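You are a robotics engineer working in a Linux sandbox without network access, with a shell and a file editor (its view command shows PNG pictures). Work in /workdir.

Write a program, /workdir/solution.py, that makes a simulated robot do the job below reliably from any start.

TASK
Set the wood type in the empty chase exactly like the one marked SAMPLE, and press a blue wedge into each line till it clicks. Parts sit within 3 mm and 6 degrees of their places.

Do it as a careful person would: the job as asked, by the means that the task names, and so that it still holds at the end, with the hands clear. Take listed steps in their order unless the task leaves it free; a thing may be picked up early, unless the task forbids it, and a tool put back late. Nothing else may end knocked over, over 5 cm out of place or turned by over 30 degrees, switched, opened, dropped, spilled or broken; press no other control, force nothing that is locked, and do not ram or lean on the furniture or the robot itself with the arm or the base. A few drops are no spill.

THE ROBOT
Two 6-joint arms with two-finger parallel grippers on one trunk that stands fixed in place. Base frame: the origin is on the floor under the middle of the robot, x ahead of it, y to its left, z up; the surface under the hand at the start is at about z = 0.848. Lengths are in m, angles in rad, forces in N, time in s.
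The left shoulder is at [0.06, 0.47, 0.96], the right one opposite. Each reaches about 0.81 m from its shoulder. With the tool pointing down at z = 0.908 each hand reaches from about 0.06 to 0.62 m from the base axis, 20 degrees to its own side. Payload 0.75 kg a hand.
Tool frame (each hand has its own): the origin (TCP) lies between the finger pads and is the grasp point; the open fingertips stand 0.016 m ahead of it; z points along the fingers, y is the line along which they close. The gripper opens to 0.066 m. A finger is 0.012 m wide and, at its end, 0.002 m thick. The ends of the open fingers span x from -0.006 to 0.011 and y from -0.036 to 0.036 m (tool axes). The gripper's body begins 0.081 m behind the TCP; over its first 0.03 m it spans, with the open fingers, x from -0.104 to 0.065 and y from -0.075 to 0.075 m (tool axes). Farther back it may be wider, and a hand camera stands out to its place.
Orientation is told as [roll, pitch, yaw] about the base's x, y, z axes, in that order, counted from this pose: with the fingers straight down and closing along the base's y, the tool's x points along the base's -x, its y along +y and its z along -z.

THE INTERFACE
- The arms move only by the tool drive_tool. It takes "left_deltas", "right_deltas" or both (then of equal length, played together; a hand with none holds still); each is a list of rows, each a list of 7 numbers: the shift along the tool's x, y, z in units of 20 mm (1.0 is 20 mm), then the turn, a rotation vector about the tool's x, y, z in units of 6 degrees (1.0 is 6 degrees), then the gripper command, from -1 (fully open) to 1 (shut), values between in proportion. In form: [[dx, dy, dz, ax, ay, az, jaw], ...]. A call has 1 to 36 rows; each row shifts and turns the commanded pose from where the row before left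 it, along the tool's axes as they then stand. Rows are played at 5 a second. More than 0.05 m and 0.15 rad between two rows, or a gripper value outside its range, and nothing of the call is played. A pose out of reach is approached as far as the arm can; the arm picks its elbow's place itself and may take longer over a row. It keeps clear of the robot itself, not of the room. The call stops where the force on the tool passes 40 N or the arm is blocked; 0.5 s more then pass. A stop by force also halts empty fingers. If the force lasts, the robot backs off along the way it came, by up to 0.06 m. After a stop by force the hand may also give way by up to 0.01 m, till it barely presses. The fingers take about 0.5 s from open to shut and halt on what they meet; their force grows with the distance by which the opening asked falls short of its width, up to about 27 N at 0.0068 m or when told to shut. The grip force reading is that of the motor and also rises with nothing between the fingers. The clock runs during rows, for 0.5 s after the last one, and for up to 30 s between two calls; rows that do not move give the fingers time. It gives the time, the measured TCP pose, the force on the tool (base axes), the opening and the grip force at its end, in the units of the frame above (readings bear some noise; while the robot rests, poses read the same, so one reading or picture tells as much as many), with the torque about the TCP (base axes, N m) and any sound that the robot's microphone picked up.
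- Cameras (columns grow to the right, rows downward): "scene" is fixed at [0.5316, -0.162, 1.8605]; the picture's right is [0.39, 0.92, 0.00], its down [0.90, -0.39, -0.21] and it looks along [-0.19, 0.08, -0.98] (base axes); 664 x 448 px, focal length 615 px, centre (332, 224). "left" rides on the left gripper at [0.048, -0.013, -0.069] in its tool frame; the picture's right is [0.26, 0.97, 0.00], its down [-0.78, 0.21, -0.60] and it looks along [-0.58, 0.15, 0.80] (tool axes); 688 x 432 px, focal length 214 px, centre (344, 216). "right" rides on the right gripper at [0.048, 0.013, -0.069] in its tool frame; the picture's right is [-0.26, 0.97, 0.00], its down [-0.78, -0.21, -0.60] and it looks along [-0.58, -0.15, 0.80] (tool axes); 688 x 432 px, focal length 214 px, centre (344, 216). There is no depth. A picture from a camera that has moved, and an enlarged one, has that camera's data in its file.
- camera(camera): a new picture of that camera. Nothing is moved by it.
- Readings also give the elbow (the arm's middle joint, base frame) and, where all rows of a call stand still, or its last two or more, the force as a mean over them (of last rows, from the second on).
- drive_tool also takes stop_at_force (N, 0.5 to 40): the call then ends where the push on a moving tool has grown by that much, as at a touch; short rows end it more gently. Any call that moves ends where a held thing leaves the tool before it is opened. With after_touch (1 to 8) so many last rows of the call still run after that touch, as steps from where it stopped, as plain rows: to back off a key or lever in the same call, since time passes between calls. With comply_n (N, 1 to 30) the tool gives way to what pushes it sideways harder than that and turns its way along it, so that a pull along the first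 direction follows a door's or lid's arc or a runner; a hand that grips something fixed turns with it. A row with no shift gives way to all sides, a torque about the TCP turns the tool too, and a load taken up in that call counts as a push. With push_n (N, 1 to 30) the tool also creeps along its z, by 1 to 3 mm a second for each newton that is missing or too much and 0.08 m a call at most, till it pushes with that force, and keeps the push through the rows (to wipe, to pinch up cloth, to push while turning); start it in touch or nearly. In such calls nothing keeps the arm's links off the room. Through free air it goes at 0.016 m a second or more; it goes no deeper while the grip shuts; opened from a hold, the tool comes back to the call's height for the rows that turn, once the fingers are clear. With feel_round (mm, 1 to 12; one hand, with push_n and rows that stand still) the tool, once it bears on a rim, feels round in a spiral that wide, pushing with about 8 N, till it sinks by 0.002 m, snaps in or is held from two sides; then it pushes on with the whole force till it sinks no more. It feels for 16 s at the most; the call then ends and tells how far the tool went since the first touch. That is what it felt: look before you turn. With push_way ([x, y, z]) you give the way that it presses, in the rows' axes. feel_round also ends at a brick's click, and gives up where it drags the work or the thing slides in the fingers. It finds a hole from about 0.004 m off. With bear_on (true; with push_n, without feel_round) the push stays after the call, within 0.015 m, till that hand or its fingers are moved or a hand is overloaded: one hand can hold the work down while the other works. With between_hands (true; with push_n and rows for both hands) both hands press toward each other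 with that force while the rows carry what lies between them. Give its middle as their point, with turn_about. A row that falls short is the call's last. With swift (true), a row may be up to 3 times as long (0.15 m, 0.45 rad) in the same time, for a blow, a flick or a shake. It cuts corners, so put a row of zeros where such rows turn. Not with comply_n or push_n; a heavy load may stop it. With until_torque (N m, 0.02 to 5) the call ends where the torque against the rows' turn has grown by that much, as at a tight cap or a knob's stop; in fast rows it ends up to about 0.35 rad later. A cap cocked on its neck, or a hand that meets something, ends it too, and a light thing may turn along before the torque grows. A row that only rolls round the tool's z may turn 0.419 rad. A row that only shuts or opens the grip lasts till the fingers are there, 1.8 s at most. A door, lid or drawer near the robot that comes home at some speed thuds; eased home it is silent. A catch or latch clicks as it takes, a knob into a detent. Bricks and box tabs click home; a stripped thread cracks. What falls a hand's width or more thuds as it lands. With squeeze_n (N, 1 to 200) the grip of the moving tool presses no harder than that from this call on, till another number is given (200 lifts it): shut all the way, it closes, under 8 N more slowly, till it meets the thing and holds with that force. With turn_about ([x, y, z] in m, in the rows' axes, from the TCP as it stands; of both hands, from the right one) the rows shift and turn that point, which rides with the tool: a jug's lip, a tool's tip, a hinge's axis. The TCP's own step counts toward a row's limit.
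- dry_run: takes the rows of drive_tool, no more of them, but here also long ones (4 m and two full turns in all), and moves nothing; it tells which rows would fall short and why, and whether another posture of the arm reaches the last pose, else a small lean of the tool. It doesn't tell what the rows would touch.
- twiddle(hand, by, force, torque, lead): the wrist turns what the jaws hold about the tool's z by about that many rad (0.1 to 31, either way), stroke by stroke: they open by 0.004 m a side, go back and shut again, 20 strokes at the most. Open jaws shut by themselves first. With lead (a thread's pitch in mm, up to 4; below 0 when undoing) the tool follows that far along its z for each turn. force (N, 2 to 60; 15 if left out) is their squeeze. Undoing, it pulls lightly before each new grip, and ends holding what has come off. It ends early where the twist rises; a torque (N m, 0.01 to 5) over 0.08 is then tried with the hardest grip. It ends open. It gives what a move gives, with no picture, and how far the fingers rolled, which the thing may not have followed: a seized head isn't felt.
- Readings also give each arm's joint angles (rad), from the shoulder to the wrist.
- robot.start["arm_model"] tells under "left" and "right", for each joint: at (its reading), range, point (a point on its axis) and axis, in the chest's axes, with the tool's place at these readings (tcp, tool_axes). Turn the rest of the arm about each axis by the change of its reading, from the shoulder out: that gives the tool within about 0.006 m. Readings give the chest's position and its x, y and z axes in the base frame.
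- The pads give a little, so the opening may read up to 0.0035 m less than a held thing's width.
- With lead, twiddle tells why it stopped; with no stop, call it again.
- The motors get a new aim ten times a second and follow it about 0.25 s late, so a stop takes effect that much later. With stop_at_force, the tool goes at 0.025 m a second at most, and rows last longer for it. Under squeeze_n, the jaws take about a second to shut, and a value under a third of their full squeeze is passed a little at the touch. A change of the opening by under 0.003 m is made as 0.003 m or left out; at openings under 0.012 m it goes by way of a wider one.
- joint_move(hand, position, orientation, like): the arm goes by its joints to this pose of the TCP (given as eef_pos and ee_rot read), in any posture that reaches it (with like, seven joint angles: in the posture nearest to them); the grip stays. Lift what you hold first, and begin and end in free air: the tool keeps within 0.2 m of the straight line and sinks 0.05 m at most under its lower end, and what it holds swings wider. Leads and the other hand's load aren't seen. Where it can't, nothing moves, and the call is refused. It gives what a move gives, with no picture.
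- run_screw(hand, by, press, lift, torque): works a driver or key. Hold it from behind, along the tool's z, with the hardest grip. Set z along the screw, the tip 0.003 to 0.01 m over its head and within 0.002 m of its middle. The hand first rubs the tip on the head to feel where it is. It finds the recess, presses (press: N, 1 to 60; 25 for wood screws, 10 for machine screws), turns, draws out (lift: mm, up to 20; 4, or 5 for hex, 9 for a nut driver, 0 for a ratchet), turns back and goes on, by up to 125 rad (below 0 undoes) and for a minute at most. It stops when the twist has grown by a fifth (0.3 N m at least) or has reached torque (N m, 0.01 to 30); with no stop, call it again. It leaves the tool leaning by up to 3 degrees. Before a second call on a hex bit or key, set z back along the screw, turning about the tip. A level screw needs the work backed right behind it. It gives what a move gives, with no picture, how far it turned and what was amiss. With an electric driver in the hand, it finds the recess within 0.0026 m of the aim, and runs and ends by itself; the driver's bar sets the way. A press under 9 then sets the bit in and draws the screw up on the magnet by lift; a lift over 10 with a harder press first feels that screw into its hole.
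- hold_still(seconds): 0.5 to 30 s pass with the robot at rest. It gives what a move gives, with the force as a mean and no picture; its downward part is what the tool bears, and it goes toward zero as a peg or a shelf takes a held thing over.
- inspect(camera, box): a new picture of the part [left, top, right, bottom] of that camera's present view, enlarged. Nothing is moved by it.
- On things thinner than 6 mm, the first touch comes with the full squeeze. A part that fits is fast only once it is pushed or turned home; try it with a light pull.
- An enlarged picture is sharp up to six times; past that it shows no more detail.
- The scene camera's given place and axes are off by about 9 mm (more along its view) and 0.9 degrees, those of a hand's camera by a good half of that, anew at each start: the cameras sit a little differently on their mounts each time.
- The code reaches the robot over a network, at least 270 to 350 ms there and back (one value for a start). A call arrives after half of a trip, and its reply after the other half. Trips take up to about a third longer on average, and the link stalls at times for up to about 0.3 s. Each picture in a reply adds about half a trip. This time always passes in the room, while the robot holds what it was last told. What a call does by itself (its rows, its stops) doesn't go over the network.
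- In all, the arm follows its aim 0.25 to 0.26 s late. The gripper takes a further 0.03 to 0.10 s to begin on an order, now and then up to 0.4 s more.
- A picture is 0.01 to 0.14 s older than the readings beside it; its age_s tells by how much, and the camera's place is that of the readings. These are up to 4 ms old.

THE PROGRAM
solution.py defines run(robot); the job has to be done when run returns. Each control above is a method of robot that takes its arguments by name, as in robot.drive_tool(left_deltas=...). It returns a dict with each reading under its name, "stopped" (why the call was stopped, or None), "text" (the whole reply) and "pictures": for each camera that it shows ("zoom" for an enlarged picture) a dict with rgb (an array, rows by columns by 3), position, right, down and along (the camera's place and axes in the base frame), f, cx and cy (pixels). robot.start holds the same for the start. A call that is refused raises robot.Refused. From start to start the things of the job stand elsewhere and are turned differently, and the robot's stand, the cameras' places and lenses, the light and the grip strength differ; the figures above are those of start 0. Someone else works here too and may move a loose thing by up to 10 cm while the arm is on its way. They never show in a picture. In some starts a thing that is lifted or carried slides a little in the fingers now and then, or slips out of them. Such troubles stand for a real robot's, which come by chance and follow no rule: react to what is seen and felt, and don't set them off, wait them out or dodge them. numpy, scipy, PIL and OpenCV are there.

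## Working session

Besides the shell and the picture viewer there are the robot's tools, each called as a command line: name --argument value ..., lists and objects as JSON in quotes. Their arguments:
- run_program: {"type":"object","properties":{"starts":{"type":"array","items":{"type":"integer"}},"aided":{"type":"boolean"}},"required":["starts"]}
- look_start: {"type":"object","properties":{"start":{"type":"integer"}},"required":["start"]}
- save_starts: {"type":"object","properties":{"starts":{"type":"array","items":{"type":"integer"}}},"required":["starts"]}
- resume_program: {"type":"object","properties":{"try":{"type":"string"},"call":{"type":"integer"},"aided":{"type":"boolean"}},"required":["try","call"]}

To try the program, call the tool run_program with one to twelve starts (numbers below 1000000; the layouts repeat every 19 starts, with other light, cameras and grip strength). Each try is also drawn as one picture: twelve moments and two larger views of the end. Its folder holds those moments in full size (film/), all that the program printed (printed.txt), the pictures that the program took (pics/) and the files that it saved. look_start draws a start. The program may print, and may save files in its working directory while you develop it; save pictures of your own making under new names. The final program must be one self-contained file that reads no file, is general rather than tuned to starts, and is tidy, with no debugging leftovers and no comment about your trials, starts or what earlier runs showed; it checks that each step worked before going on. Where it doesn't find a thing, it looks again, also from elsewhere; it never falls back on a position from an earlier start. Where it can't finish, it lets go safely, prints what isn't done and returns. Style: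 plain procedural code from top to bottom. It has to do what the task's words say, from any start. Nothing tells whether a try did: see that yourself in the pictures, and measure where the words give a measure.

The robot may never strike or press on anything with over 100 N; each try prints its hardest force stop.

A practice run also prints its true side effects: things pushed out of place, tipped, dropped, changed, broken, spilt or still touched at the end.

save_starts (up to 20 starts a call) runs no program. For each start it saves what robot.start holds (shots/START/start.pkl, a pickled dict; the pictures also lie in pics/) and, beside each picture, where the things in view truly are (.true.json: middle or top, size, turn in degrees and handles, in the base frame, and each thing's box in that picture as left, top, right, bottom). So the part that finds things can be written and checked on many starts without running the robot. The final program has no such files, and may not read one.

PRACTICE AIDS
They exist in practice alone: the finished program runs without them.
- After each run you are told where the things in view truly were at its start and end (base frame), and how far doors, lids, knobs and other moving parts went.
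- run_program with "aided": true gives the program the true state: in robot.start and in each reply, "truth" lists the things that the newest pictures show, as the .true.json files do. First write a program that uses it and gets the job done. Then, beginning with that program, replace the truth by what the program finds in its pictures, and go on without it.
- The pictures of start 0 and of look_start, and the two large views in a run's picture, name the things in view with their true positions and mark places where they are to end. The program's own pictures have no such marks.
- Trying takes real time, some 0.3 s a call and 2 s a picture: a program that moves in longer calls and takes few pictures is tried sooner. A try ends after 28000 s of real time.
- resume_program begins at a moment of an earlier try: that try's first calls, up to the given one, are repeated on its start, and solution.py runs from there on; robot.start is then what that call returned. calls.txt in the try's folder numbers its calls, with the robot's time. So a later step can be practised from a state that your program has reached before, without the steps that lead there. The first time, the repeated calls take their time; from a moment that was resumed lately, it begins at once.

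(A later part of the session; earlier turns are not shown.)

View /workdir/v/g.png

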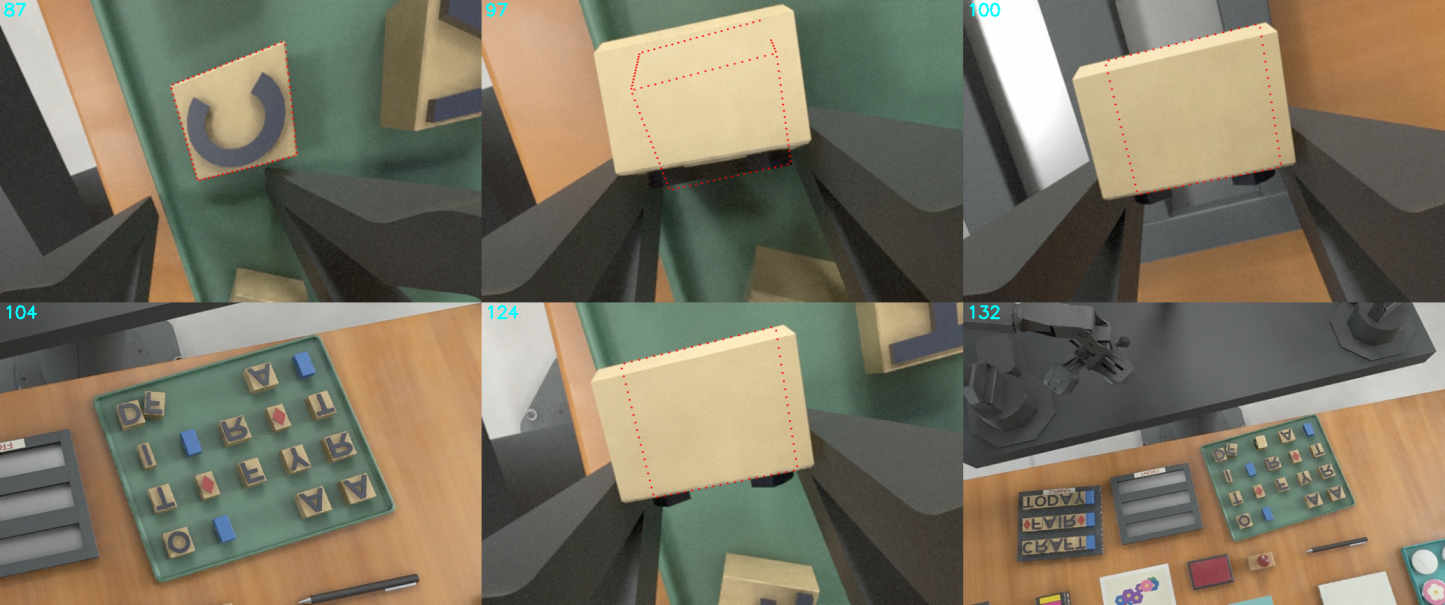

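View /workdir/v/f.png

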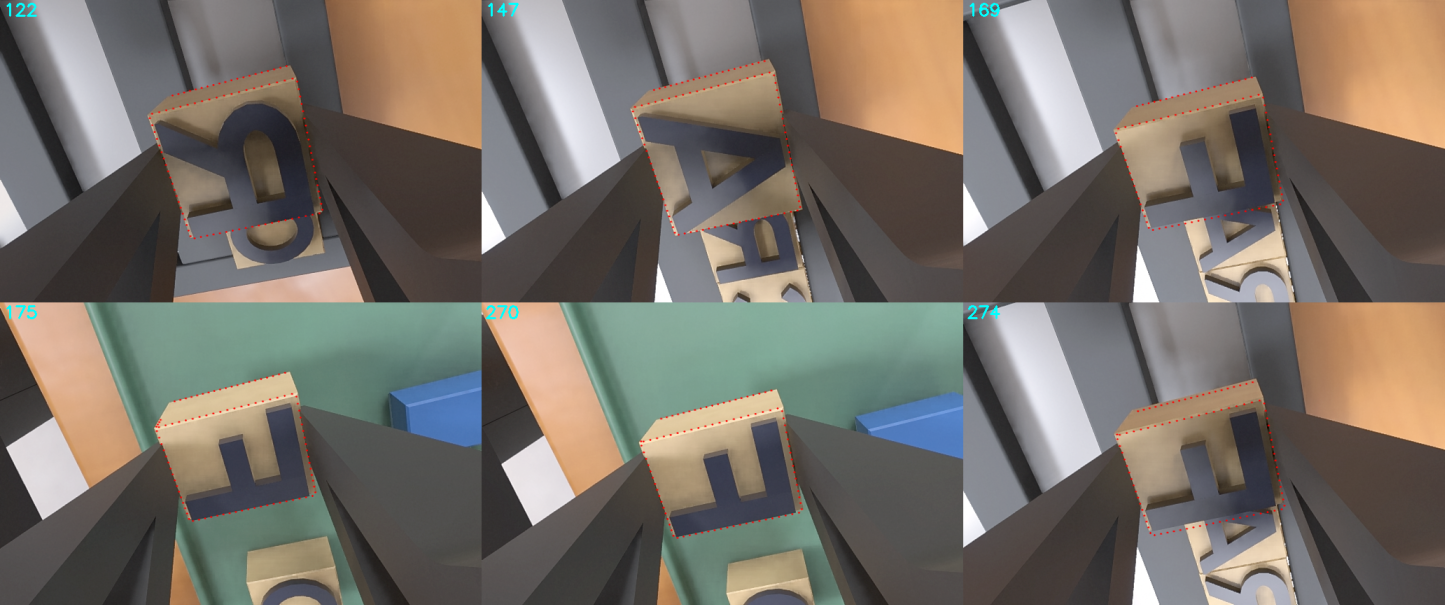

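```bash
cd /workdir && wc -l src/*.py tail.py && cat src/p1_base.py
```

```text
  430 src/p1_base.py
  301 src/p2_scene.py
  252 src/p3_arm.py
  122 src/p4_work.py
  174 src/p5_hand.py
   43 tail.py
 1322 total
"""Copy the SAMPLE forme into the empty chase and lock each line with a wedge.

The scene camera reads the sample and lists the loose parts. The hand cameras measure each
part and the chase from close by. Poses are 4x4 matrices in the base frame. A part's or a
chase's own frame stands under its middle, with x along the line of type and z up.
"""
from types import SimpleNamespace

import cv2
import numpy as np
from scipy import ndimage
from scipy.spatial.transform import Rotation

SIDE = {"left": 1.0, "right": -1.0}
DOWN = np.diag([-1.0, 1.0, -1.0])
UPPER_ARM = np.array([0.0595, 0.0, 0.3])
FOREARM = 0.3
HAND = 0.1998
FRICTION = np.array([0.003, 0.017, 0.007, 0.003, 0.004, 0.004])
STIFFNESS = np.array([100.0, 135.0, 200.0, 80.0, 80.0, 10.0])
FINGERTIP = np.array([0.005, 0.0, 0.0142])
PAD = FINGERTIP - [0.0, 0.0, 0.004]
HAND_CORNERS = np.array([(x, side * y, z) for side in (-1, 1)
                         for x, y, z in ((-0.107, 0.025, -0.095), (0.055, 0.02, -0.075), (0.0, 0.075, -0.081))])

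CHASE_SIZE = np.array([0.1791, 0.1626, 0.016])
CHASE_FLOOR = 0.006
LINE_LENGTH = 0.1515
LINE_WIDTH = 0.031
LINES = (0.052, 0.0, -0.052)
BODY = 0.030
BLOCK_HEIGHT = 0.020
RELIEF = 0.003
WEDGE_WIDTH, WEDGE_FOOT, WEDGE_TAPER, WEDGE_HEIGHT = 0.016, 0.0115, 0.008, 0.0225
TRAY_FLOOR = 0.004
GRAIN = 0.00025
WORK_MIDDLE = (0.45, 0.0)

WOOD, DARK, RED, BLUE, GREEN = range(5)


def require(condition, trouble):
    """Give up the present step unless the condition holds."""
    if not condition:
        raise RuntimeError(trouble)


# ---------------------------------------------------------------- geometry

def frame(rotation=np.eye(3), position=(0.0, 0.0, 0.0)):
    pose = np.eye(4)
    pose[:3, :3] = rotation
    pose[:3, 3] = position
    return pose


def shift(x, y, z):
    return frame(position=(x, y, z))


def turn(axis, angle):
    i, j = {"x": (1, 2), "y": (2, 0), "z": (0, 1)}[axis]
    pose = np.eye(4)
    pose[i, i] = pose[j, j] = np.cos(angle)
    pose[j, i] = np.sin(angle)
    pose[i, j] = -pose[j, i]
    return pose


def inverse(pose):
    return frame(pose[:3, :3].T, -pose[:3, :3].T @ pose[:3, 3])


def carry(pose, points):
    return np.asarray(points) @ pose[:3, :3].T + pose[:3, 3]


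def from_twist(twist):
    return frame(cv2.Rodrigues(np.array(twist[3:6], float))[0], twist[:3])


def to_twist(pose):
    return np.r_[pose[:3, 3], Rotation.from_matrix(pose[:3, :3]).as_rotvec()]


def unit(vectors):
    return vectors / np.maximum(np.linalg.norm(vectors, axis=-1, keepdims=True), 1e-12)


def ramp(values, low, high):
    return np.clip((values - low) / (high - low), 0.0, 1.0)


def spaced(start, end, step):
    count = max(2, int(round(np.linalg.norm(np.subtract(end, start)) / step)))
    return np.linspace(start, end, 2 * count + 1)[1::2]


def yaw_of(pose):
    return np.arctan2(pose[1, 0], pose[0, 0])


def distance(a, b):
    return np.linalg.norm(a[:3, 3] - b[:3, 3])


def shoulder(hand):
    return np.array([0.06, 0.47 * SIDE[hand], 0.96])


def forward(hand, q):
    return (shift(*shoulder(hand)) @ turn("z", q[0]) @ turn("y", q[1]) @ shift(*UPPER_ARM)
            @ turn("y", q[2]) @ shift(0, 0, FOREARM)
            @ turn("z", q[3]) @ turn("y", q[4]) @ turn("z", q[5]) @ shift(0, 0, HAND))


def joints_for(hand, tools):
    """Joint angles for one tool pose or a stack of them."""
    x, y, z = np.moveaxis(tools[..., :3, 3] - HAND * tools[..., :3, 2] - shoulder(hand), -1, 0)
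    upper, crank = np.linalg.norm(UPPER_ARM), np.arctan2(UPPER_ARM[0], UPPER_ARM[2])
    bend = np.arccos(np.clip((x * x + y * y + z * z - upper ** 2 - FOREARM ** 2) / (2 * upper * FOREARM), -1, 1))
    waist = np.arctan2(y, x)
    pitch = np.arctan2(np.hypot(x, y), z) - np.arctan2(FOREARM * np.sin(bend), upper + FOREARM * np.cos(bend)) + bend
    ahead = np.stack([np.cos(waist) * np.sin(pitch), np.sin(waist) * np.sin(pitch), np.cos(pitch)], axis=-1)
    aside = np.stack([-np.sin(waist), np.cos(waist), np.zeros_like(waist)], axis=-1)
    rest = np.stack([np.cross(aside, ahead), aside, ahead], axis=-2) @ tools[..., :3, :3]
    return np.stack([waist, pitch - bend - crank, bend + crank, np.arctan2(rest[..., 1, 2], rest[..., 0, 2]),
                     np.arccos(np.clip(rest[..., 2, 2], -1, 1)), np.arctan2(rest[..., 2, 1], -rest[..., 2, 0])], axis=-1)


# ---------------------------------------------------------------- models of the things

def edge_rows(start, end, first, second, step):
    """Samples of an edge: place, direction and the normals of the two faces that meet there."""
    way = unit(np.subtract(end, start))
    return [(point, way, first, second) for point in spaced(start, end, step)]


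def prism(section, depth, colour, step):
    """A convex body whose x-z section, given anticlockwise, is drawn out along y."""
    ends = np.array([[0, -depth / 2, 0], [0, depth / 2, 0]])
    outline = np.array([(x, 0.0, z) for x, z in section])
    following = np.roll(outline, -1, axis=0)
    normals = unit(np.cross([0, 1, 0], following - outline))
    edges, skin = [], []
    for start, end, normal, before in zip(outline, following, normals, np.roll(normals, 1, axis=0)):
        edges += edge_rows(start + ends[0], start + ends[1], normal, before, step)
        for cap in ends:
            edges += edge_rows(start + cap, end + cap, normal, unit(cap), step)
        skin += [(a + b, normal) for a in spaced(start, end, step) for b in spaced(*ends, step)]
    low, high = outline.min(axis=0) + ends[0], outline.max(axis=0) + ends[1]
    for x in spaced(low[0], high[0], step):
        for z in spaced(low[2], high[2], step):
            if np.all(np.sum(([x, 0, z] - outline) * normals, axis=1) < 0):
                skin += [(cap + [x, 0, z], unit(cap)) for cap in ends]
    return SimpleNamespace(edges=np.array(edges), skin=np.array(skin), paint=np.full(len(skin), colour),
                           colour=colour, size=high - low, step=step, marks=np.zeros((0, 3)),
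                           corners=np.vstack([outline + cap for cap in ends]), symmetric=True)


def box(width, depth, height, colour, step):
    return prism([(-width / 2, 0), (width / 2, 0), (width / 2, height), (-width / 2, height)], depth, colour, step)


def wedge_model():
    half = [(WEDGE_FOOT / 2, 0), (WEDGE_WIDTH / 2, WEDGE_TAPER), (WEDGE_WIDTH / 2, WEDGE_HEIGHT)]
    return prism(half + [(-x, z) for x, z in half[::-1]], BODY, BLUE, 0.0015)


def block_model(glyph, width):
    model = box(width, BODY, BLOCK_HEIGHT, WOOD, 0.0015)
    cells = np.clip((model.skin[:, 0, :2] + model.size[:2] / 2) / GRAIN, 0, np.array(glyph.mask.shape) - 1).astype(int)
    inked = glyph.mask[cells[:, 0], cells[:, 1]] & (model.skin[:, 1, 2] > 0.5)
    model.paint[inked] = glyph.colour
    model.skin[inked, 0, 2] += RELIEF
    model.symmetric = np.abs(glyph.shape - np.rot90(glyph.shape, 2)).mean() < 0.1
    return model


def chase_model():
    """The dark frame with the rims and floors of its three lines and its white label."""
    model = box(*CHASE_SIZE, DARK, 0.004)
    top, up = CHASE_SIZE[2], np.array([0.0, 0.0, 1.0])
    square = np.array([(-1, -1, 0), (1, -1, 0), (1, 1, 0), (-1, 1, 0), (-1, -1, 0)]) / 2
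    label_middle, label_size = np.array([0, -0.0743, top]), np.array([0.0702, 0.0117, 1])
    edges = []
    for y in LINES:
        rim = square * [LINE_LENGTH, LINE_WIDTH, 0] + [0, y, top]
        for start, end in zip(rim, rim[1:]):
            inward, depth = unit(np.cross(up, end - start)), up * (top - CHASE_FLOOR)
            edges += edge_rows(start, end, up, inward, model.step)
            edges += edge_rows(start - depth, end - depth, inward, inward, 2 * model.step)
    label = square * label_size + label_middle
    for start, end in zip(label, label[1:]):
        edges += edge_rows(start, end, up, up, model.step)
    model.edges = np.vstack([model.edges, edges])
    points = model.skin[:, 0]
    on_label = np.all(np.abs(points - label_middle) < label_size / 2, axis=1) & (points[:, 2] == top)
    in_line = (np.abs(points[:, 0]) < LINE_LENGTH / 2) & (np.abs(points[:, 1:2] - LINES).min(axis=1) < LINE_WIDTH / 2)
    model.marks = points[on_label]
    model.skin, model.paint = model.skin[~on_label & ~in_line], model.paint[~on_label & ~in_line]
    return model


def finger_model(opening):
    """The outline of the two fingertips as the hand's own camera sees it, in the tool frame."""
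    outline = np.array([(-0.0089, 0.0025, -0.011), (0.0, 0.0, 0.0142), (0.010, 0.0, 0.0142),
                        (0.010, 0.0017, 0.0142), (0.015, 0.0130, -0.011)])
    edges = []
    for side in (-1, 1):
        points = (outline + [0, opening / 2, 0]) * [1, side, 1]
        for start, end in zip(points, points[1:]):
            edges += [(point, side * unit(end - start)) for point in spaced(start, end, 0.001)]
    return np.array(edges)


def probes(model, eye):
    """Points seen from the eye, the colour to look for at each and whether it should be there."""
    seen = np.sum((eye - model.skin[:, 0]) * model.skin[:, 1], axis=1)
    share = seen[seen > 0] / np.linalg.norm(eye - model.skin[seen > 0, 0], axis=1)
    place, _, first, second = model.edges.transpose(1, 0, 2)
    outer = np.sum((eye - place) * first, axis=1) * np.sum((eye - place) * second, axis=1) < 0
    outer &= np.any(np.abs(place[:, :2]) > model.size[:2] / 2 - 0.005, axis=1)
    beside = [(place + k * model.step * unit(first + second))[outer] for k in (1, 2)]
    beside = np.vstack(beside + [model.marks])
    count = len(beside)
    return (np.vstack([model.skin[seen > 0, 0], beside]), np.r_[model.paint[seen > 0], np.full(count, model.colour)],
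            np.r_[share, -np.ones(count)])


# ---------------------------------------------------------------- pictures

def colour_maps(rgb):
    """How much each pixel looks like wood, dark grey, red, blue and green, from 0 to 1."""
    smooth = cv2.GaussianBlur(rgb.astype(np.float32) / 255, (0, 0), 0.7)
    hue, sat, value = cv2.split(cv2.cvtColor(smooth, cv2.COLOR_RGB2HSV))
    warm = (hue > 15) & (hue < 55) & (sat > 0.3) & (value > 0.3)
    table_hue = float(np.median(np.r_[hue[warm & (hue < 31) & (sat > 0.55)], np.full(2000, 26.0)]))
    value /= np.percentile(np.r_[value[warm], np.full(200, 0.6)], 75)
    green = ramp(sat, 0.12, 0.22) * ramp(np.abs(hue - 135), 50, 35)
    return cv2.merge([
        ramp(hue - table_hue, 3, 8) * ramp(hue, 80, 60) * ramp(sat, 0.15, 0.28) * ramp(value, 0.12, 0.2),
        ramp(value, 0.8, 0.6) * ramp(sat * value, 0.22, 0.14) * (1 - green),
        ramp(np.abs(hue - 180), 158, 166) * ramp(sat, 0.3, 0.45),
        ramp(np.abs(hue - 214), 26, 18) * ramp(sat + 0.2 * ramp(value, 0.6, 0.9), 0.42, 0.55) * ramp(value, 0.12, 0.2),
        green])


def view_of(picture):
    axes = Rotation.from_matrix(np.column_stack([picture["right"], picture["down"], picture["along"]]))
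    rgb = np.asarray(picture["rgb"])
    return SimpleNamespace(rgb=rgb, maps=colour_maps(rgb), f=picture["f"],
                           tones=cv2.GaussianBlur(np.sqrt(rgb.astype(np.float32) + 20), (0, 0), 0.7),
                           centre=np.array([picture["cx"], picture["cy"]]) - 0.5,
                           pose=frame(axes.as_matrix(), picture["position"]), tool=None, opening=None)


def project(view, points):
    local = (np.asarray(points) - view.pose[:3, 3]) @ view.pose[:3, :3]
    return local[..., :2] / np.maximum(local[..., 2:], 1e-3) * view.f + view.centre


def sample(image, pixels):
    """The image at pixels laid out as rows by columns by 2."""
    grid = pixels.astype(np.float32)
    layers = [cv2.remap(layer, grid, None, cv2.INTER_LINEAR, borderMode=cv2.BORDER_REPLICATE)
              for layer in cv2.split(image)]
    return np.stack(layers, axis=-1)


def in_picture(view, pixels):
    return np.all((pixels > 2) & (pixels < np.array(view.rgb.shape[1::-1]) - 3), axis=-1)


def top_view(view, pose, half_x, half_y, step):
    """The colour maps on a grid in the x-y plane of a pose, indexed [x, y], and the grid itself."""
    xs, ys = (np.arange(-round(half / step), round(half / step) + 1) * step for half in (half_x, half_y))
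    grid = np.stack(np.meshgrid(xs, ys, [0.0], indexing="ij"), axis=-1)[:, :, 0]
    pixels = project(view, carry(pose, grid))
    return sample(view.maps, pixels) * in_picture(view, pixels)[..., None], grid


def in_sight(view, points, screens):
    """Which points are in the picture and hidden neither by the fingers nor by the screens."""
    eye = view.pose[:3, 3]
    clear = in_picture(view, project(view, points))
    for model, pose in screens:
        start = carry(inverse(pose), eye)
        rays = carry(inverse(pose), points) - start + 1e-9
        bounds = np.array([model.corners.min(axis=0) - 0.003, model.corners.max(axis=0) + 0.003])
        cuts = (bounds[:, None] - start) / rays
        clear &= cuts.min(axis=0).max(axis=1) > np.minimum(cuts.max(axis=0).min(axis=1), 1)
    if view.tool is not None:
        start = carry(inverse(view.tool), eye)
        rays = carry(inverse(view.tool), points) - start
        along = np.clip((np.linspace(-0.05, 0.016, 23)[:, None] - start[2]) / np.maximum(rays[:, 2], 1e-6), 0, 1)
        x, y, z = np.moveaxis(start + along[..., None] * rays, -1, 0)
        back, out = 0.0165 - z, np.abs(y) - view.opening / 2
        clear &= ~np.any((back > 0) & (out > 0.001) & (out < 0.003 + 0.45 * back) & (x > -0.001 - 0.22 * back)
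                         & (x < 0.011 + 0.25 * back + 0.008 * (back > 0.055)), axis=0)
    return clear


# ---------------------------------------------------------------- fitting models to pictures

def probes_in_view(view, things, screens):
    found = []
    for model, pose in things:
        points, paint, weight = probes(model, carry(inverse(pose), view.pose[:3, 3]))
        found.append((carry(pose, points), paint, weight))
    points, paint, weight = (np.concatenate(column) for column in zip(*found))
    clear = in_sight(view, points, screens)
    return points[clear], paint[clear], weight[clear]


def colours_at(maps, columns, rows, paint):
    height, width, layers = maps.shape
    cells = np.clip(rows + 0.5, 0, height - 1).astype(np.int32) * width + np.clip(columns + 0.5, 0, width - 1).astype(np.int32)
    return maps.take(cells * layers + paint)


def likeness(view, model, pose, screens=()):
    """The share of a model's colours that the picture shows at this pose."""
    points, paint, weight = probes_in_view(view, [(model, pose)], screens)
    if len(points) < 40:
        return 0.0
    return 0.5 + (colours_at(view.maps, *project(view, points).T, paint) - 0.5) @ weight / np.abs(weight).sum()


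def fit_colours(view, pose, doubt, things, screens=()):
    """Search, within the covariance doubt, for the pose at which the things' colours fit best."""
    points, paint, weight = probes_in_view(view, things, screens)
    if len(points) < 40:
        return pose
    dice = np.random.default_rng(0)
    chosen = dice.permutation(len(points))[:min(350 * len(things), 700)]
    points = np.c_[carry(inverse(pose), points[chosen]), np.ones(len(chosen))].T.astype(np.float32)
    paint, weight = paint[chosen], (weight[chosen] / np.abs(weight[chosen]).sum()).astype(np.float32)
    root = np.linalg.cholesky(doubt)
    camera = np.c_[np.eye(3, 2) * view.f, [*view.centre, 1]] @ (inverse(view.pose) @ pose)[:3]
    blur = np.sqrt(np.trace(doubt[:3, :3]) / 3) * view.f / max(camera[2, 3], 0.05)
    best, spread = np.zeros((1, 6)), 1.5
    while spread * blur > 1.0 or spread > 0.5:
        size = 2 * int(min(0.4 * spread * blur, 8)) + 1
        maps = cv2.blur(view.maps, (size, size)) if size > 1 else view.maps
        count = 1500 if spread * blur > 20 else 400
        tries = np.vstack([best, best[dice.integers(len(best), size=count)] + dice.normal(0, spread, (count, 6))])
        twists = tries @ root.T
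        moves = np.tile(np.eye(4), (len(tries), 1, 1))
        moves[:, :3, :3], moves[:, :3, 3] = Rotation.from_rotvec(twists[:, 3:]).as_matrix(), twists[:, :3]
        columns, rows, depth = (camera @ moves).astype(np.float32).transpose(1, 0, 2) @ points
        depth = np.maximum(depth, 1e-3)
        score = colours_at(maps, columns / depth, rows / depth, paint) @ weight - 0.002 * np.sum(tries ** 2, axis=1)
        best, spread = tries[np.argsort(-score)[:12]], spread * 0.6
    return pose @ from_twist(root @ best[0])


def find_edges(view, points, ways, reach, colour=None):
    """The nearest clear edge across each model edge: its pixel, the normal and whether there is one."""
    pixels = project(view, points)
    along = unit(project(view, points + 1e-4 * ways) - pixels)
    across = along[:, ::-1] * [-1, 1]
    offsets = np.arange(-reach - 1, reach + 1.01, 0.5)
    line = pixels[:, None] + offsets[:, None] * across[:, None]
    profile = sample(view.tones, np.concatenate([line + k * along[:, None] for k in (-1.5, 0, 1.5)]))
    profile = profile.reshape(3, len(points), -1, 3).mean(axis=0)
    slope = np.linalg.norm(profile[:, 2:] - profile[:, :-2], axis=2)
    before, here, after = slope[:, :-2], slope[:, 1:-1], slope[:, 2:]
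    score = np.minimum(here, 0.8) * (here >= np.maximum(before, after)) * np.exp(-(offsets[2:-2] / reach) ** 2)
    if colour is not None:
        shade = np.ascontiguousarray(view.maps[..., colour])
        score *= 0.15 + 0.85 * sample(shade, line[:, 2:-2] + 2 * across[:, None])[..., 0]
    pick = np.arange(len(points)), score.argmax(axis=1)
    fine = 0.25 * (before[pick] - after[pick]) / np.minimum(before[pick] - 2 * here[pick] + after[pick], -1e-6)
    return pixels + (offsets[2:-2][pick[1]] + fine)[:, None] * across, across, score[pick] > 0.12


def edges_in_view(view, model, pose, screens):
    """The model's visible edges, directed so that the body lies on the positive side of an outline."""
    place, way, first, second = model.edges.transpose(1, 0, 2)
    to_eye = unit(carry(inverse(pose), view.pose[:3, 3]) - place)
    facing = np.sort([np.sum(to_eye * first, axis=1), np.sum(to_eye * second, axis=1)], axis=0)
    shown = ((facing[0] * facing[1] < 0) | (facing[0] > 0.12)) & (np.abs(np.sum(to_eye * way, axis=1)) < 0.93)
    shown &= in_sight(view, carry(pose, place), screens)
    outward = np.sum(np.cross(to_eye, way) * (first + second), axis=1, keepdims=True)
    return place[shown], (way * np.where(outward < 0, -1, 1))[shown]


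def robust_step(gaps, found, reach, stiffness, offset):
    """The twist that closes the gaps (as they are, then with each axis nudged), and the share closed."""
    slopes, step = (gaps[1:] - gaps[0]) / 1e-5, np.zeros(6)
    for _ in range(6):
        weighted = slopes * found / (1 + ((gaps[0] + step @ slopes) * 4 / reach) ** 2)
        step = -np.linalg.solve(weighted @ slopes.T + stiffness, weighted @ gaps[0] + stiffness @ offset)
    return step, np.mean(found & (np.abs(gaps[0] + step @ slopes) < 1.3))


def fit_edges(view, model, pose, expected, doubt, screens, reaches):
    """Draw a pose onto the picture's edges; also gives the share of the edges that were found."""
    stiffness = np.linalg.inv(doubt)
    share = 0.0
    for reach in reaches:
        points, ways = edges_in_view(view, model, pose, screens)
        if len(points) < 20:
            return pose, 0.0
        pixels, across, found = find_edges(view, carry(pose, points), ways @ pose[:3, :3].T, reach,
                                           None if model.colour == DARK else model.colour)
        gaps = np.array([np.sum((project(view, carry(pose @ from_twist(nudge), points)) - pixels) * across, axis=1)
                         for nudge in np.vstack([np.zeros(6), 1e-5 * np.eye(6)])])
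        step, share = robust_step(gaps, found, reach, stiffness, to_twist(inverse(expected) @ pose))
        pose = pose @ from_twist(step)
    return pose, share


def locate(view, model, starts, doubt, screens=(), reaches=(11, 7, 5, 3, 2, 2)):
    """The best edge fit from several starting poses, the first being the expected one.

    Gives the pose and how well, from 0 to 1, the picture shows its edges and colours.
    """
    fits = []
    for start in starts:
        pose, share = fit_edges(view, model, start, starts[0], doubt, screens, reaches)
        fits.append((pose, (share + 2 * likeness(view, model, pose, screens)) / 3))
    return max(fits, key=lambda fit: fit[1])


def spread_of(*sigmas):
    return np.diag(np.square(sigmas))
```

```bash
cd /workdir && cat src/p2_scene.py
```

```text
# ---------------------------------------------------------------- reading the table

def take_view(job, camera, pose, point=None, span=None):
    """A picture from a camera standing at pose, enlarged so that it spans so much round a point."""
    wide = job.robot.start["pictures"][camera]
    size = np.array(wide["rgb"].shape[1::-1])
    zoom = 1.0
    if point is not None:
        local = carry(inverse(pose), point)
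        zoom = min(6.0, size[1] * local[2] / (span * wide["f"]))
    if zoom < 1.15:
        return view_of(job.robot.camera(camera=camera)["pictures"][camera])
    half = size / zoom / 2
    middle = np.clip(local[:2] / local[2] * wide["f"] + [wide["cx"], wide["cy"]], half, size - half)
    corners = [int(round(value)) for value in np.r_[middle - half, middle + half]]
    return view_of(job.robot.inspect(camera=camera, box=corners)["pictures"]["zoom"])


def scene_view(job, point=None, span=None):
    return take_view(job, "scene", job.scene_pose, point, span)


def find_chases(job, view):
    """Rough poses of the chases in a wide view, best first."""
    step, middle = 0.004, shift(*WORK_MIDDLE, job.table)
    top = middle @ shift(0, 0, CHASE_SIZE[2])
    maps, grid = top_view(view, top, 0.4, 0.8, step)
    dark = np.where(in_picture(view, project(view, carry(top, grid))), maps[..., DARK] - 0.5, 0)
    points, _, weight = probes(job.frame, np.array([0.0, 0.0, 1.0]))
    weight = weight / np.where(weight > 0, weight[weight > 0].sum(), -weight[weight < 0].sum())
    yaws, scores = np.radians(np.arange(0, 360, 4)), []
    for yaw in yaws:
        stencil = np.zeros((73, 73))
        np.add.at(stencil, tuple(np.rint(carry(turn("z", yaw), points)[:, :2].T / step).astype(int) + 36), weight)
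        scores.append(cv2.filter2D(dark, -1, stencil, borderType=cv2.BORDER_CONSTANT))
    scores, poses = np.array(scores), []
    while scores.max() > 0.4 and len(poses) < 4:
        k, i, j = np.unravel_index(scores.argmax(), scores.shape)
        poses.append(middle @ shift(*grid[i, j]) @ turn("z", yaws[k]))
        scores[:, np.linalg.norm(grid - grid[i, j], axis=2) < 0.14] = 0
    return poses


def fit_chase(job, view, rough, height_doubt):
    """The pose, label to the front, of a chase near a rough one, and how well it fits from 0 to 1."""
    row = box(LINE_LENGTH - 0.004, BODY - 0.004, BLOCK_HEIGHT, WOOD, 0.05)
    screens = [(row, rough @ shift(0, y, CHASE_FLOOR)) for y in LINES if wood_share(view, rough @ shift(0, y, 0)) > 0.05]
    doubt = spread_of(0.004, 0.004, height_doubt, 1e-5, 1e-5, 0.04)
    pose = fit_colours(view, rough, doubt, [(job.frame, rough)], screens)
    pose = max((pose, pose @ turn("z", np.pi)),
               key=lambda way: np.median(sample(view.tones, project(view, carry(way, job.frame.marks))[None])))
    return locate(view, job.frame, [pose], doubt, screens, (7, 5, 3, 2, 2))


def wood_share(view, line):
    face = line @ shift(0, 0, CHASE_FLOOR + BLOCK_HEIGHT)
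    return top_view(view, face, LINE_LENGTH / 2, BODY / 2, 0.002)[0][..., WOOD].mean()


def find_tray(job, view):
    """Note the middle of the green tray and the points of its floor that are well off the rim."""
    plane = shift(*WORK_MIDDLE, job.table + TRAY_FLOOR)
    maps, grid = top_view(view, plane, 0.35, 0.7, 0.004)
    labels, _ = ndimage.label(ndimage.binary_opening(maps[..., GREEN] > 0.5, np.ones((2, 2))))
    sizes = np.bincount(labels.ravel(), minlength=2)[1:]
    require(sizes.max() > 800, "the tray is not in sight")
    middle, size, angle = cv2.minAreaRect(grid[labels == sizes.argmax() + 1][:, :2].astype(np.float32))
    pose = plane @ shift(*middle, 0) @ turn("z", np.radians(angle))
    xs, ys = (np.linspace(-half, half, int(half / 0.005) + 2) for half in np.abs(np.array(size) / 2 - 0.036))
    job.tray, job.floor = pose[:3, 3], carry(pose, [(x, y, 0) for x in xs for y in ys])


def find_lumps(view, middle, known):
    """Points round the middle where a part may lie, other than on the known things, each with
    whether it is on the tray. Those on the tray come first."""
    step, plane = 0.0015, shift(*middle) @ shift(0, 0, BLOCK_HEIGHT / 2)
    maps, grid = top_view(view, plane, 0.3, 0.3, step)
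    green = maps[..., GREEN] > 0.5
    on_tray = ndimage.binary_fill_holes(green) & ~green
    coloured = ndimage.binary_closing(maps[..., WOOD] + maps[..., BLUE] > 0.4, np.ones((9, 9)))
    covered = np.zeros(view.rgb.shape[:2], np.uint8)
    for model, pose in known:
        cv2.fillConvexPoly(covered, cv2.convexHull(np.rint(project(view, carry(pose, model.corners))).astype(np.int32)), 1)
    free = sample(covered, project(view, carry(plane, grid)))[..., 0] == 0
    depth = ndimage.gaussian_filter(ndimage.distance_transform_edt((on_tray | coloured) & free), 1.5) * step
    lumps = []
    while depth.max() > 0.0035:
        cell = np.unravel_index(depth.argmax(), depth.shape)
        lumps.append((middle + grid[cell], on_tray[cell]))
        depth[np.linalg.norm(grid - grid[cell], axis=2) < depth[cell] + 0.017] = 0
    return sorted(lumps, key=lambda lump: (not lump[1], np.linalg.norm(lump[0] - middle)))


def read_glyphs(view, pose, length):
    """The glyphs on a stretch of type whose foot has this pose, in the order of its x axis."""
    face, _ = top_view(view, pose @ shift(0, 0, BLOCK_HEIGHT + RELIEF / 2), length / 2, BODY / 2, GRAIN)
    ink = np.pad(face[3:-3, 5:-5, [WOOD, BLUE, GREEN]].sum(axis=2) < 0.5, ((3, 3), (5, 5)))
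    labels, count = ndimage.label(ndimage.binary_opening(ink, np.ones((6, 6))))
    glyphs = []
    for k, bounds in enumerate(ndimage.find_objects(labels), 1):
        mask = labels == k
        if mask.sum() * GRAIN ** 2 > 6e-5:
            glyphs.append(SimpleNamespace(
                mask=mask, colour=RED if face[..., RED][mask].mean() > 0.4 else DARK,
                size=np.array(mask[bounds].shape) * GRAIN,
                shape=cv2.resize(mask[bounds].astype(np.float32), (8, 8), interpolation=cv2.INTER_AREA)))
    return glyphs


def glyph_gap(a, b):
    return np.abs(a.shape - b.shape).mean() + 10 * np.abs(a.size - b.size).sum() + (a.colour != b.colour)


def read_line(job, foot):
    """The glyphs of a line from its closed end on, and the end (1 or -1) at which its wedge is."""
    view = scene_view(job, carry(foot, [0, 0, BLOCK_HEIGHT]), 0.175)
    face, grid = top_view(view, foot @ shift(0, 0, WEDGE_HEIGHT), LINE_LENGTH / 2, BODY / 2, 0.001)
    blue = face[..., BLUE].mean(axis=1) > 0.5
    require(blue.sum() * 0.001 > WEDGE_WIDTH / 2, "a line of the sample shows no wedge")
    wedge_end = int(np.sign(grid[blue, 0, 0].mean()))
    glyphs = read_glyphs(view, foot @ shift(-wedge_end * WEDGE_WIDTH / 2, 0, 0), LINE_LENGTH - WEDGE_WIDTH - 0.001)
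    return glyphs[::wedge_end], wedge_end


def greenness(view, pose, half_x, half_y, step):
    """Green over red, which tells the tray from wood even in shadow, on a top view grid."""
    grid = top_view(view, pose, half_x, half_y, step)[1]
    red, green, _ = cv2.split(sample(view.tones, project(view, carry(pose, grid))))
    return green / red, grid


def measure_side(view, pose, rough):
    """How far along a pose's x axis lies the side of a block that is roughly that far out."""
    faces_eye = carry(inverse(pose), view.pose[:3, 3])[0] > rough
    green, grid = greenness(view, pose @ shift(rough, 0, 0.0 if faces_eye else BLOCK_HEIGHT), 0.0025, 0.005, GRAIN / 2)
    rise = np.maximum(np.gradient(green.mean(axis=1)), 1e-6) ** 4
    return rough + rise @ grid[:, 0, 0] / rise.sum()


def read_block(view, point):
    """The block that stands at a point on the tray, read from each side: (glyph, width, body, yaw)."""
    green, grid = greenness(view, shift(*point) @ shift(0, 0, BLOCK_HEIGHT / 2), 0.035, 0.035, GRAIN)
    wood = ndimage.binary_closing(cv2.blur(green, (3, 3)) < 1.0, np.ones((7, 7)))
    labels, _ = ndimage.label(wood)
    sizes = np.bincount(labels[np.linalg.norm(grid, axis=2) < 0.02], minlength=2)[1:]
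    if sizes.max() * GRAIN ** 2 < 1e-4:
        return []
    outline = cv2.convexHull(grid[labels == sizes.argmax() + 1][:, :2].astype(np.float32))[:, 0]
    ray = point - view.pose[:3, 3]
    yaws = np.radians(np.arange(360).reshape(4, 90))
    axes = np.stack([np.cos(yaws), np.sin(yaws)], axis=-1)
    sides = (axes @ outline.T).max(axis=-1) - np.abs(axes @ ray[:2] / ray[2]) * BLOCK_HEIGHT / 2
    k = np.argmin((sides[0] + sides[2]) * (sides[1] + sides[3]))
    poses = [shift(*point) @ turn("z", yaw) for yaw in yaws[:, k]]
    sides = [measure_side(view, pose, rough) for pose, rough in zip(poses, sides[:, k])]
    readings = []
    for quarter, pose in enumerate(poses):
        right, back, left, front = np.roll(sides, -quarter)
        glyphs = read_glyphs(view, pose @ shift((right - left) / 2, (back - front) / 2, 0), left + right)
        readings += [(glyph, left + right, back + front, yaw_of(pose)) for glyph in glyphs]
    return readings


def read_sample(job):
    """Find both chases, read the sample and note, line by line, which kind of part goes where."""
    job.sample = job.chase = None
    wide = scene_view(job)
    for rough in find_chases(job, wide):
        if job.sample is None or job.chase is None:
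            view = scene_view(job, rough[:3, 3], 0.27)
            pose, fit = max((fit_chase(job, view, rough @ turn("z", yaw), 0.015) for yaw in (0, np.pi / 2)), key=lambda found: found[1])
            if fit > 0.8 and min(wood_share(view, pose @ shift(0, y, 0)) for y in LINES) > 0.1:
                job.sample = pose
            elif fit > 0.8:
                job.chase = pose
    require(job.sample is not None and job.chase is not None, "the two chases are not in sight")
    job.table = job.chase[2, 3]
    texts = [read_line(job, job.sample @ shift(0, y, CHASE_FLOOR)) for y in LINES]

    find_tray(job, wide)
    view = scene_view(job, job.tray, 0.38)
    readings = [reading for point, on_tray in find_lumps(view, job.tray, []) if on_tray
                for reading in read_block(scene_view(job, point, 0.12), point)]
    require(readings, "there is no type on the tray")
    wedge, kinds, lines = wedge_model(), {}, []
    for y, (glyphs, wedge_end) in zip(LINES, texts):
        models = []
        for glyph in glyphs:
            gaps = [glyph_gap(glyph, other) + 40 * abs(body - BODY) for other, _, body, _ in readings]
            best = int(np.argmin(gaps))
            note("glyph", best, readings[best][1] * 1e3, readings[best][2] * 1e3, np.sort(gaps)[:5] * 100, np.sort([glyph_gap(readings[best][0], readings[k][0]) for k in kinds])[:2] * 100)
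            require(gaps[best] < 0.25, "a letter of the sample is not on the tray")
            best = next(k for k in [*kinds, best] if glyph_gap(readings[k][0], readings[best][0]) < 0.12)
            models.append(kinds.setdefault(best, block_model(*readings[best][:2])))
        widths = np.array([model.size[0] for model in models + [wedge]])
        require(abs(widths.sum() - LINE_LENGTH) < 0.008, "a line of the sample was misread")
        widths += (LINE_LENGTH - 0.001 - widths.sum()) / len(widths)
        places = wedge_end * (np.cumsum(widths) - widths / 2 - LINE_LENGTH / 2)
        lines.append([SimpleNamespace(model=model, place=shift(x, y, CHASE_FLOOR), way=wedge_end, filled=False, locked=False)
                      for model, x in zip(models + [wedge], places)])
    job.lines, job.kinds = lines, [wedge, *kinds.values()]
    job.upright = np.angle(sum(np.exp(1j * readings[k][3]) for k, model in kinds.items() if not model.symmetric))


def parts_set(job, chase):
    return [(slot.model, chase @ slot.place) for line in job.lines for slot in line if slot.filled]


def follow_chase(job, wide):
    """Measure the chase anew, wherever it has got to. Gives a close view of it."""
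    view = scene_view(job, job.chase[:3, 3], 0.25)
    pose, fit = fit_chase(job, view, job.chase, 1e-5)
    if fit < 0.8:
        note("CHASE LOST", fit)
        rough = min(find_chases(job, wide), key=lambda rough: distance(rough, job.chase), default=job.chase)
        view = scene_view(job, rough[:3, 3], 0.25)
        pose, fit = max((fit_chase(job, view, rough @ turn("z", yaw), 1e-5) for yaw in (0, np.pi / 2)), key=lambda found: found[1])
    note("chase", pose[:3, 3] * 1e3, np.degrees(yaw_of(pose)), fit)
    require(fit > 0.75, "the chase is not in sight")
    job.chase = pose
    return view


def is_there(job, view, model, pose, screens=()):
    """Whether the picture shows this very kind of part at the pose, the right way round."""
    rival = max(likeness(view, kind, pose @ turn("z", yaw), screens) for kind in job.kinds for yaw in (0, np.pi))
    if likeness(view, model, pose, screens) < max(0.78, rival - 0.015):
        note("DOUBT", model.size[0] * 1e3, likeness(view, model, pose, screens), rival)
    return likeness(view, model, pose, screens) > max(0.72, rival - 0.03)


def check_line(job, view, line):
    """Count a part as set only while it and those before it are seen in their places."""
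    sound = True
    for slot in line:
        if slot.filled and sound and not line[-1].locked:
            place = job.chase @ slot.place
            screens = [other for other in parts_set(job, job.chase) if 0.001 < distance(other[1], place) < 0.04]
            pose = fit_colours(view, place, spread_of(0.003, 0.001, 1e-5, 1e-5, 1e-5, 0.01), [(slot.model, place)], screens)
            sound = distance(pose, place) < 0.0026 and is_there(job, view, slot.model, pose, screens)
            note("check" if sound else "UNSOUND", to_twist(inverse(place) @ pose) * 1e3, slot.model.size[0] * 1e3, likeness(view, slot.model, pose, screens))
        slot.filled = slot.filled and sound


def in_chase(chase, point, margin=0.0):
    return np.all(np.abs(carry(inverse(chase), point)[:2]) < CHASE_SIZE[:2] / 2 + margin)


def identify(job, view, point):
    """The part that lies at a point, as (model, pose), or None."""
    over_tray = np.linalg.norm(job.floor - point, axis=1).min() < 0.036
    level = job.table + (TRAY_FLOOR if over_tray else CHASE_FLOOR if in_chase(job.chase, point) else 0.0)
    screens = [part for part in job.loose + parts_set(job, job.chase) if np.linalg.norm(part[1][:3, 3] - point) < 0.045]
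    pose, fits = shift(*point[:2], level) @ turn("z", job.upright), []
    for quarters, slack in ((1, 0.004), (4, 0.001)):
        doubt = spread_of(slack, slack, 1e-5, 1e-5, 1e-5, 0.8 if quarters == 1 else 0.08)
        for model in job.kinds:
            for start in [pose @ turn("z", quarter * np.pi / 2) for quarter in range(quarters)]:
                start = fit_colours(view, start, doubt, [(model, start)], screens)
                seen, fit = locate(view, model, [start], doubt, screens, (5, 3, 2))
                fits.append((fit + 2 * likeness(view, model, seen, screens), fit, model, seen))
        _, fit, model, pose = max(fits, key=lambda found: found[0])
    note("identify", model.size[0] * 1e3, pose[:3, 3] * 1e3, np.degrees(yaw_of(pose)), np.array([fit, fit - _ + max(f[0] for f in fits if f[2] is not model)]) * 100, view=(view, model, pose, screens))
    if fit < 0.76:
        return None
    known = yaw_of(job.last_put) if distance(job.last_put, pose) < 0.02 else job.upright
    return model, pose @ turn("z", np.pi * (model.symmetric and np.cos(yaw_of(pose) - known) < 0))


def count_missing(job):
    wanted = [slot.model for line in job.lines for slot in line if not slot.filled]
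    at_hand = [model for model, _ in job.loose] + [arm.load for arm in job.arms.values()]
    return sum(max(0, sum(model is kind for model in wanted) - sum(model is kind for model in at_hand)) for kind in job.kinds)


def survey(job):
    """Look the table over: where the tray and the chase are, what is set and what lies loose."""
    wide = scene_view(job)
    find_tray(job, wide)
    view = follow_chase(job, wide)
    for line in job.lines:
        check_line(job, view, line)
    view = scene_view(job, job.tray, 0.38)
    job.loose = [part for part in job.loose if is_there(job, view, *part)]
    between = (job.tray[:2] + job.chase[:2, 3]) / 2
    middles = [job.chase[:2, 3]] + [between + (x, y) for x in (-0.15, 0.15) for y in (-0.25, 0.25)]
    tried = []
    for middle in [job.tray] + [np.r_[middle, job.tray[2]] for middle in middles]:
        if not count_missing(job):
            break
        view = view if middle is job.tray else scene_view(job, middle, 0.38)
        for point, _ in find_lumps(view, middle, job.loose + parts_set(job, job.chase)):
            done = tried + [pose[:3, 3] for _, pose in job.loose]
            fresh = all(np.linalg.norm((point - other)[:2]) > 0.012 for other in done)
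            if fresh and count_missing(job) and not in_chase(job.sample, point):
                tried.append(point)
                part = identify(job, scene_view(job, point, 0.12), point)
                job.loose += [part] if part else []
    note("survey", len(job.loose), "missing", count_missing(job))
```

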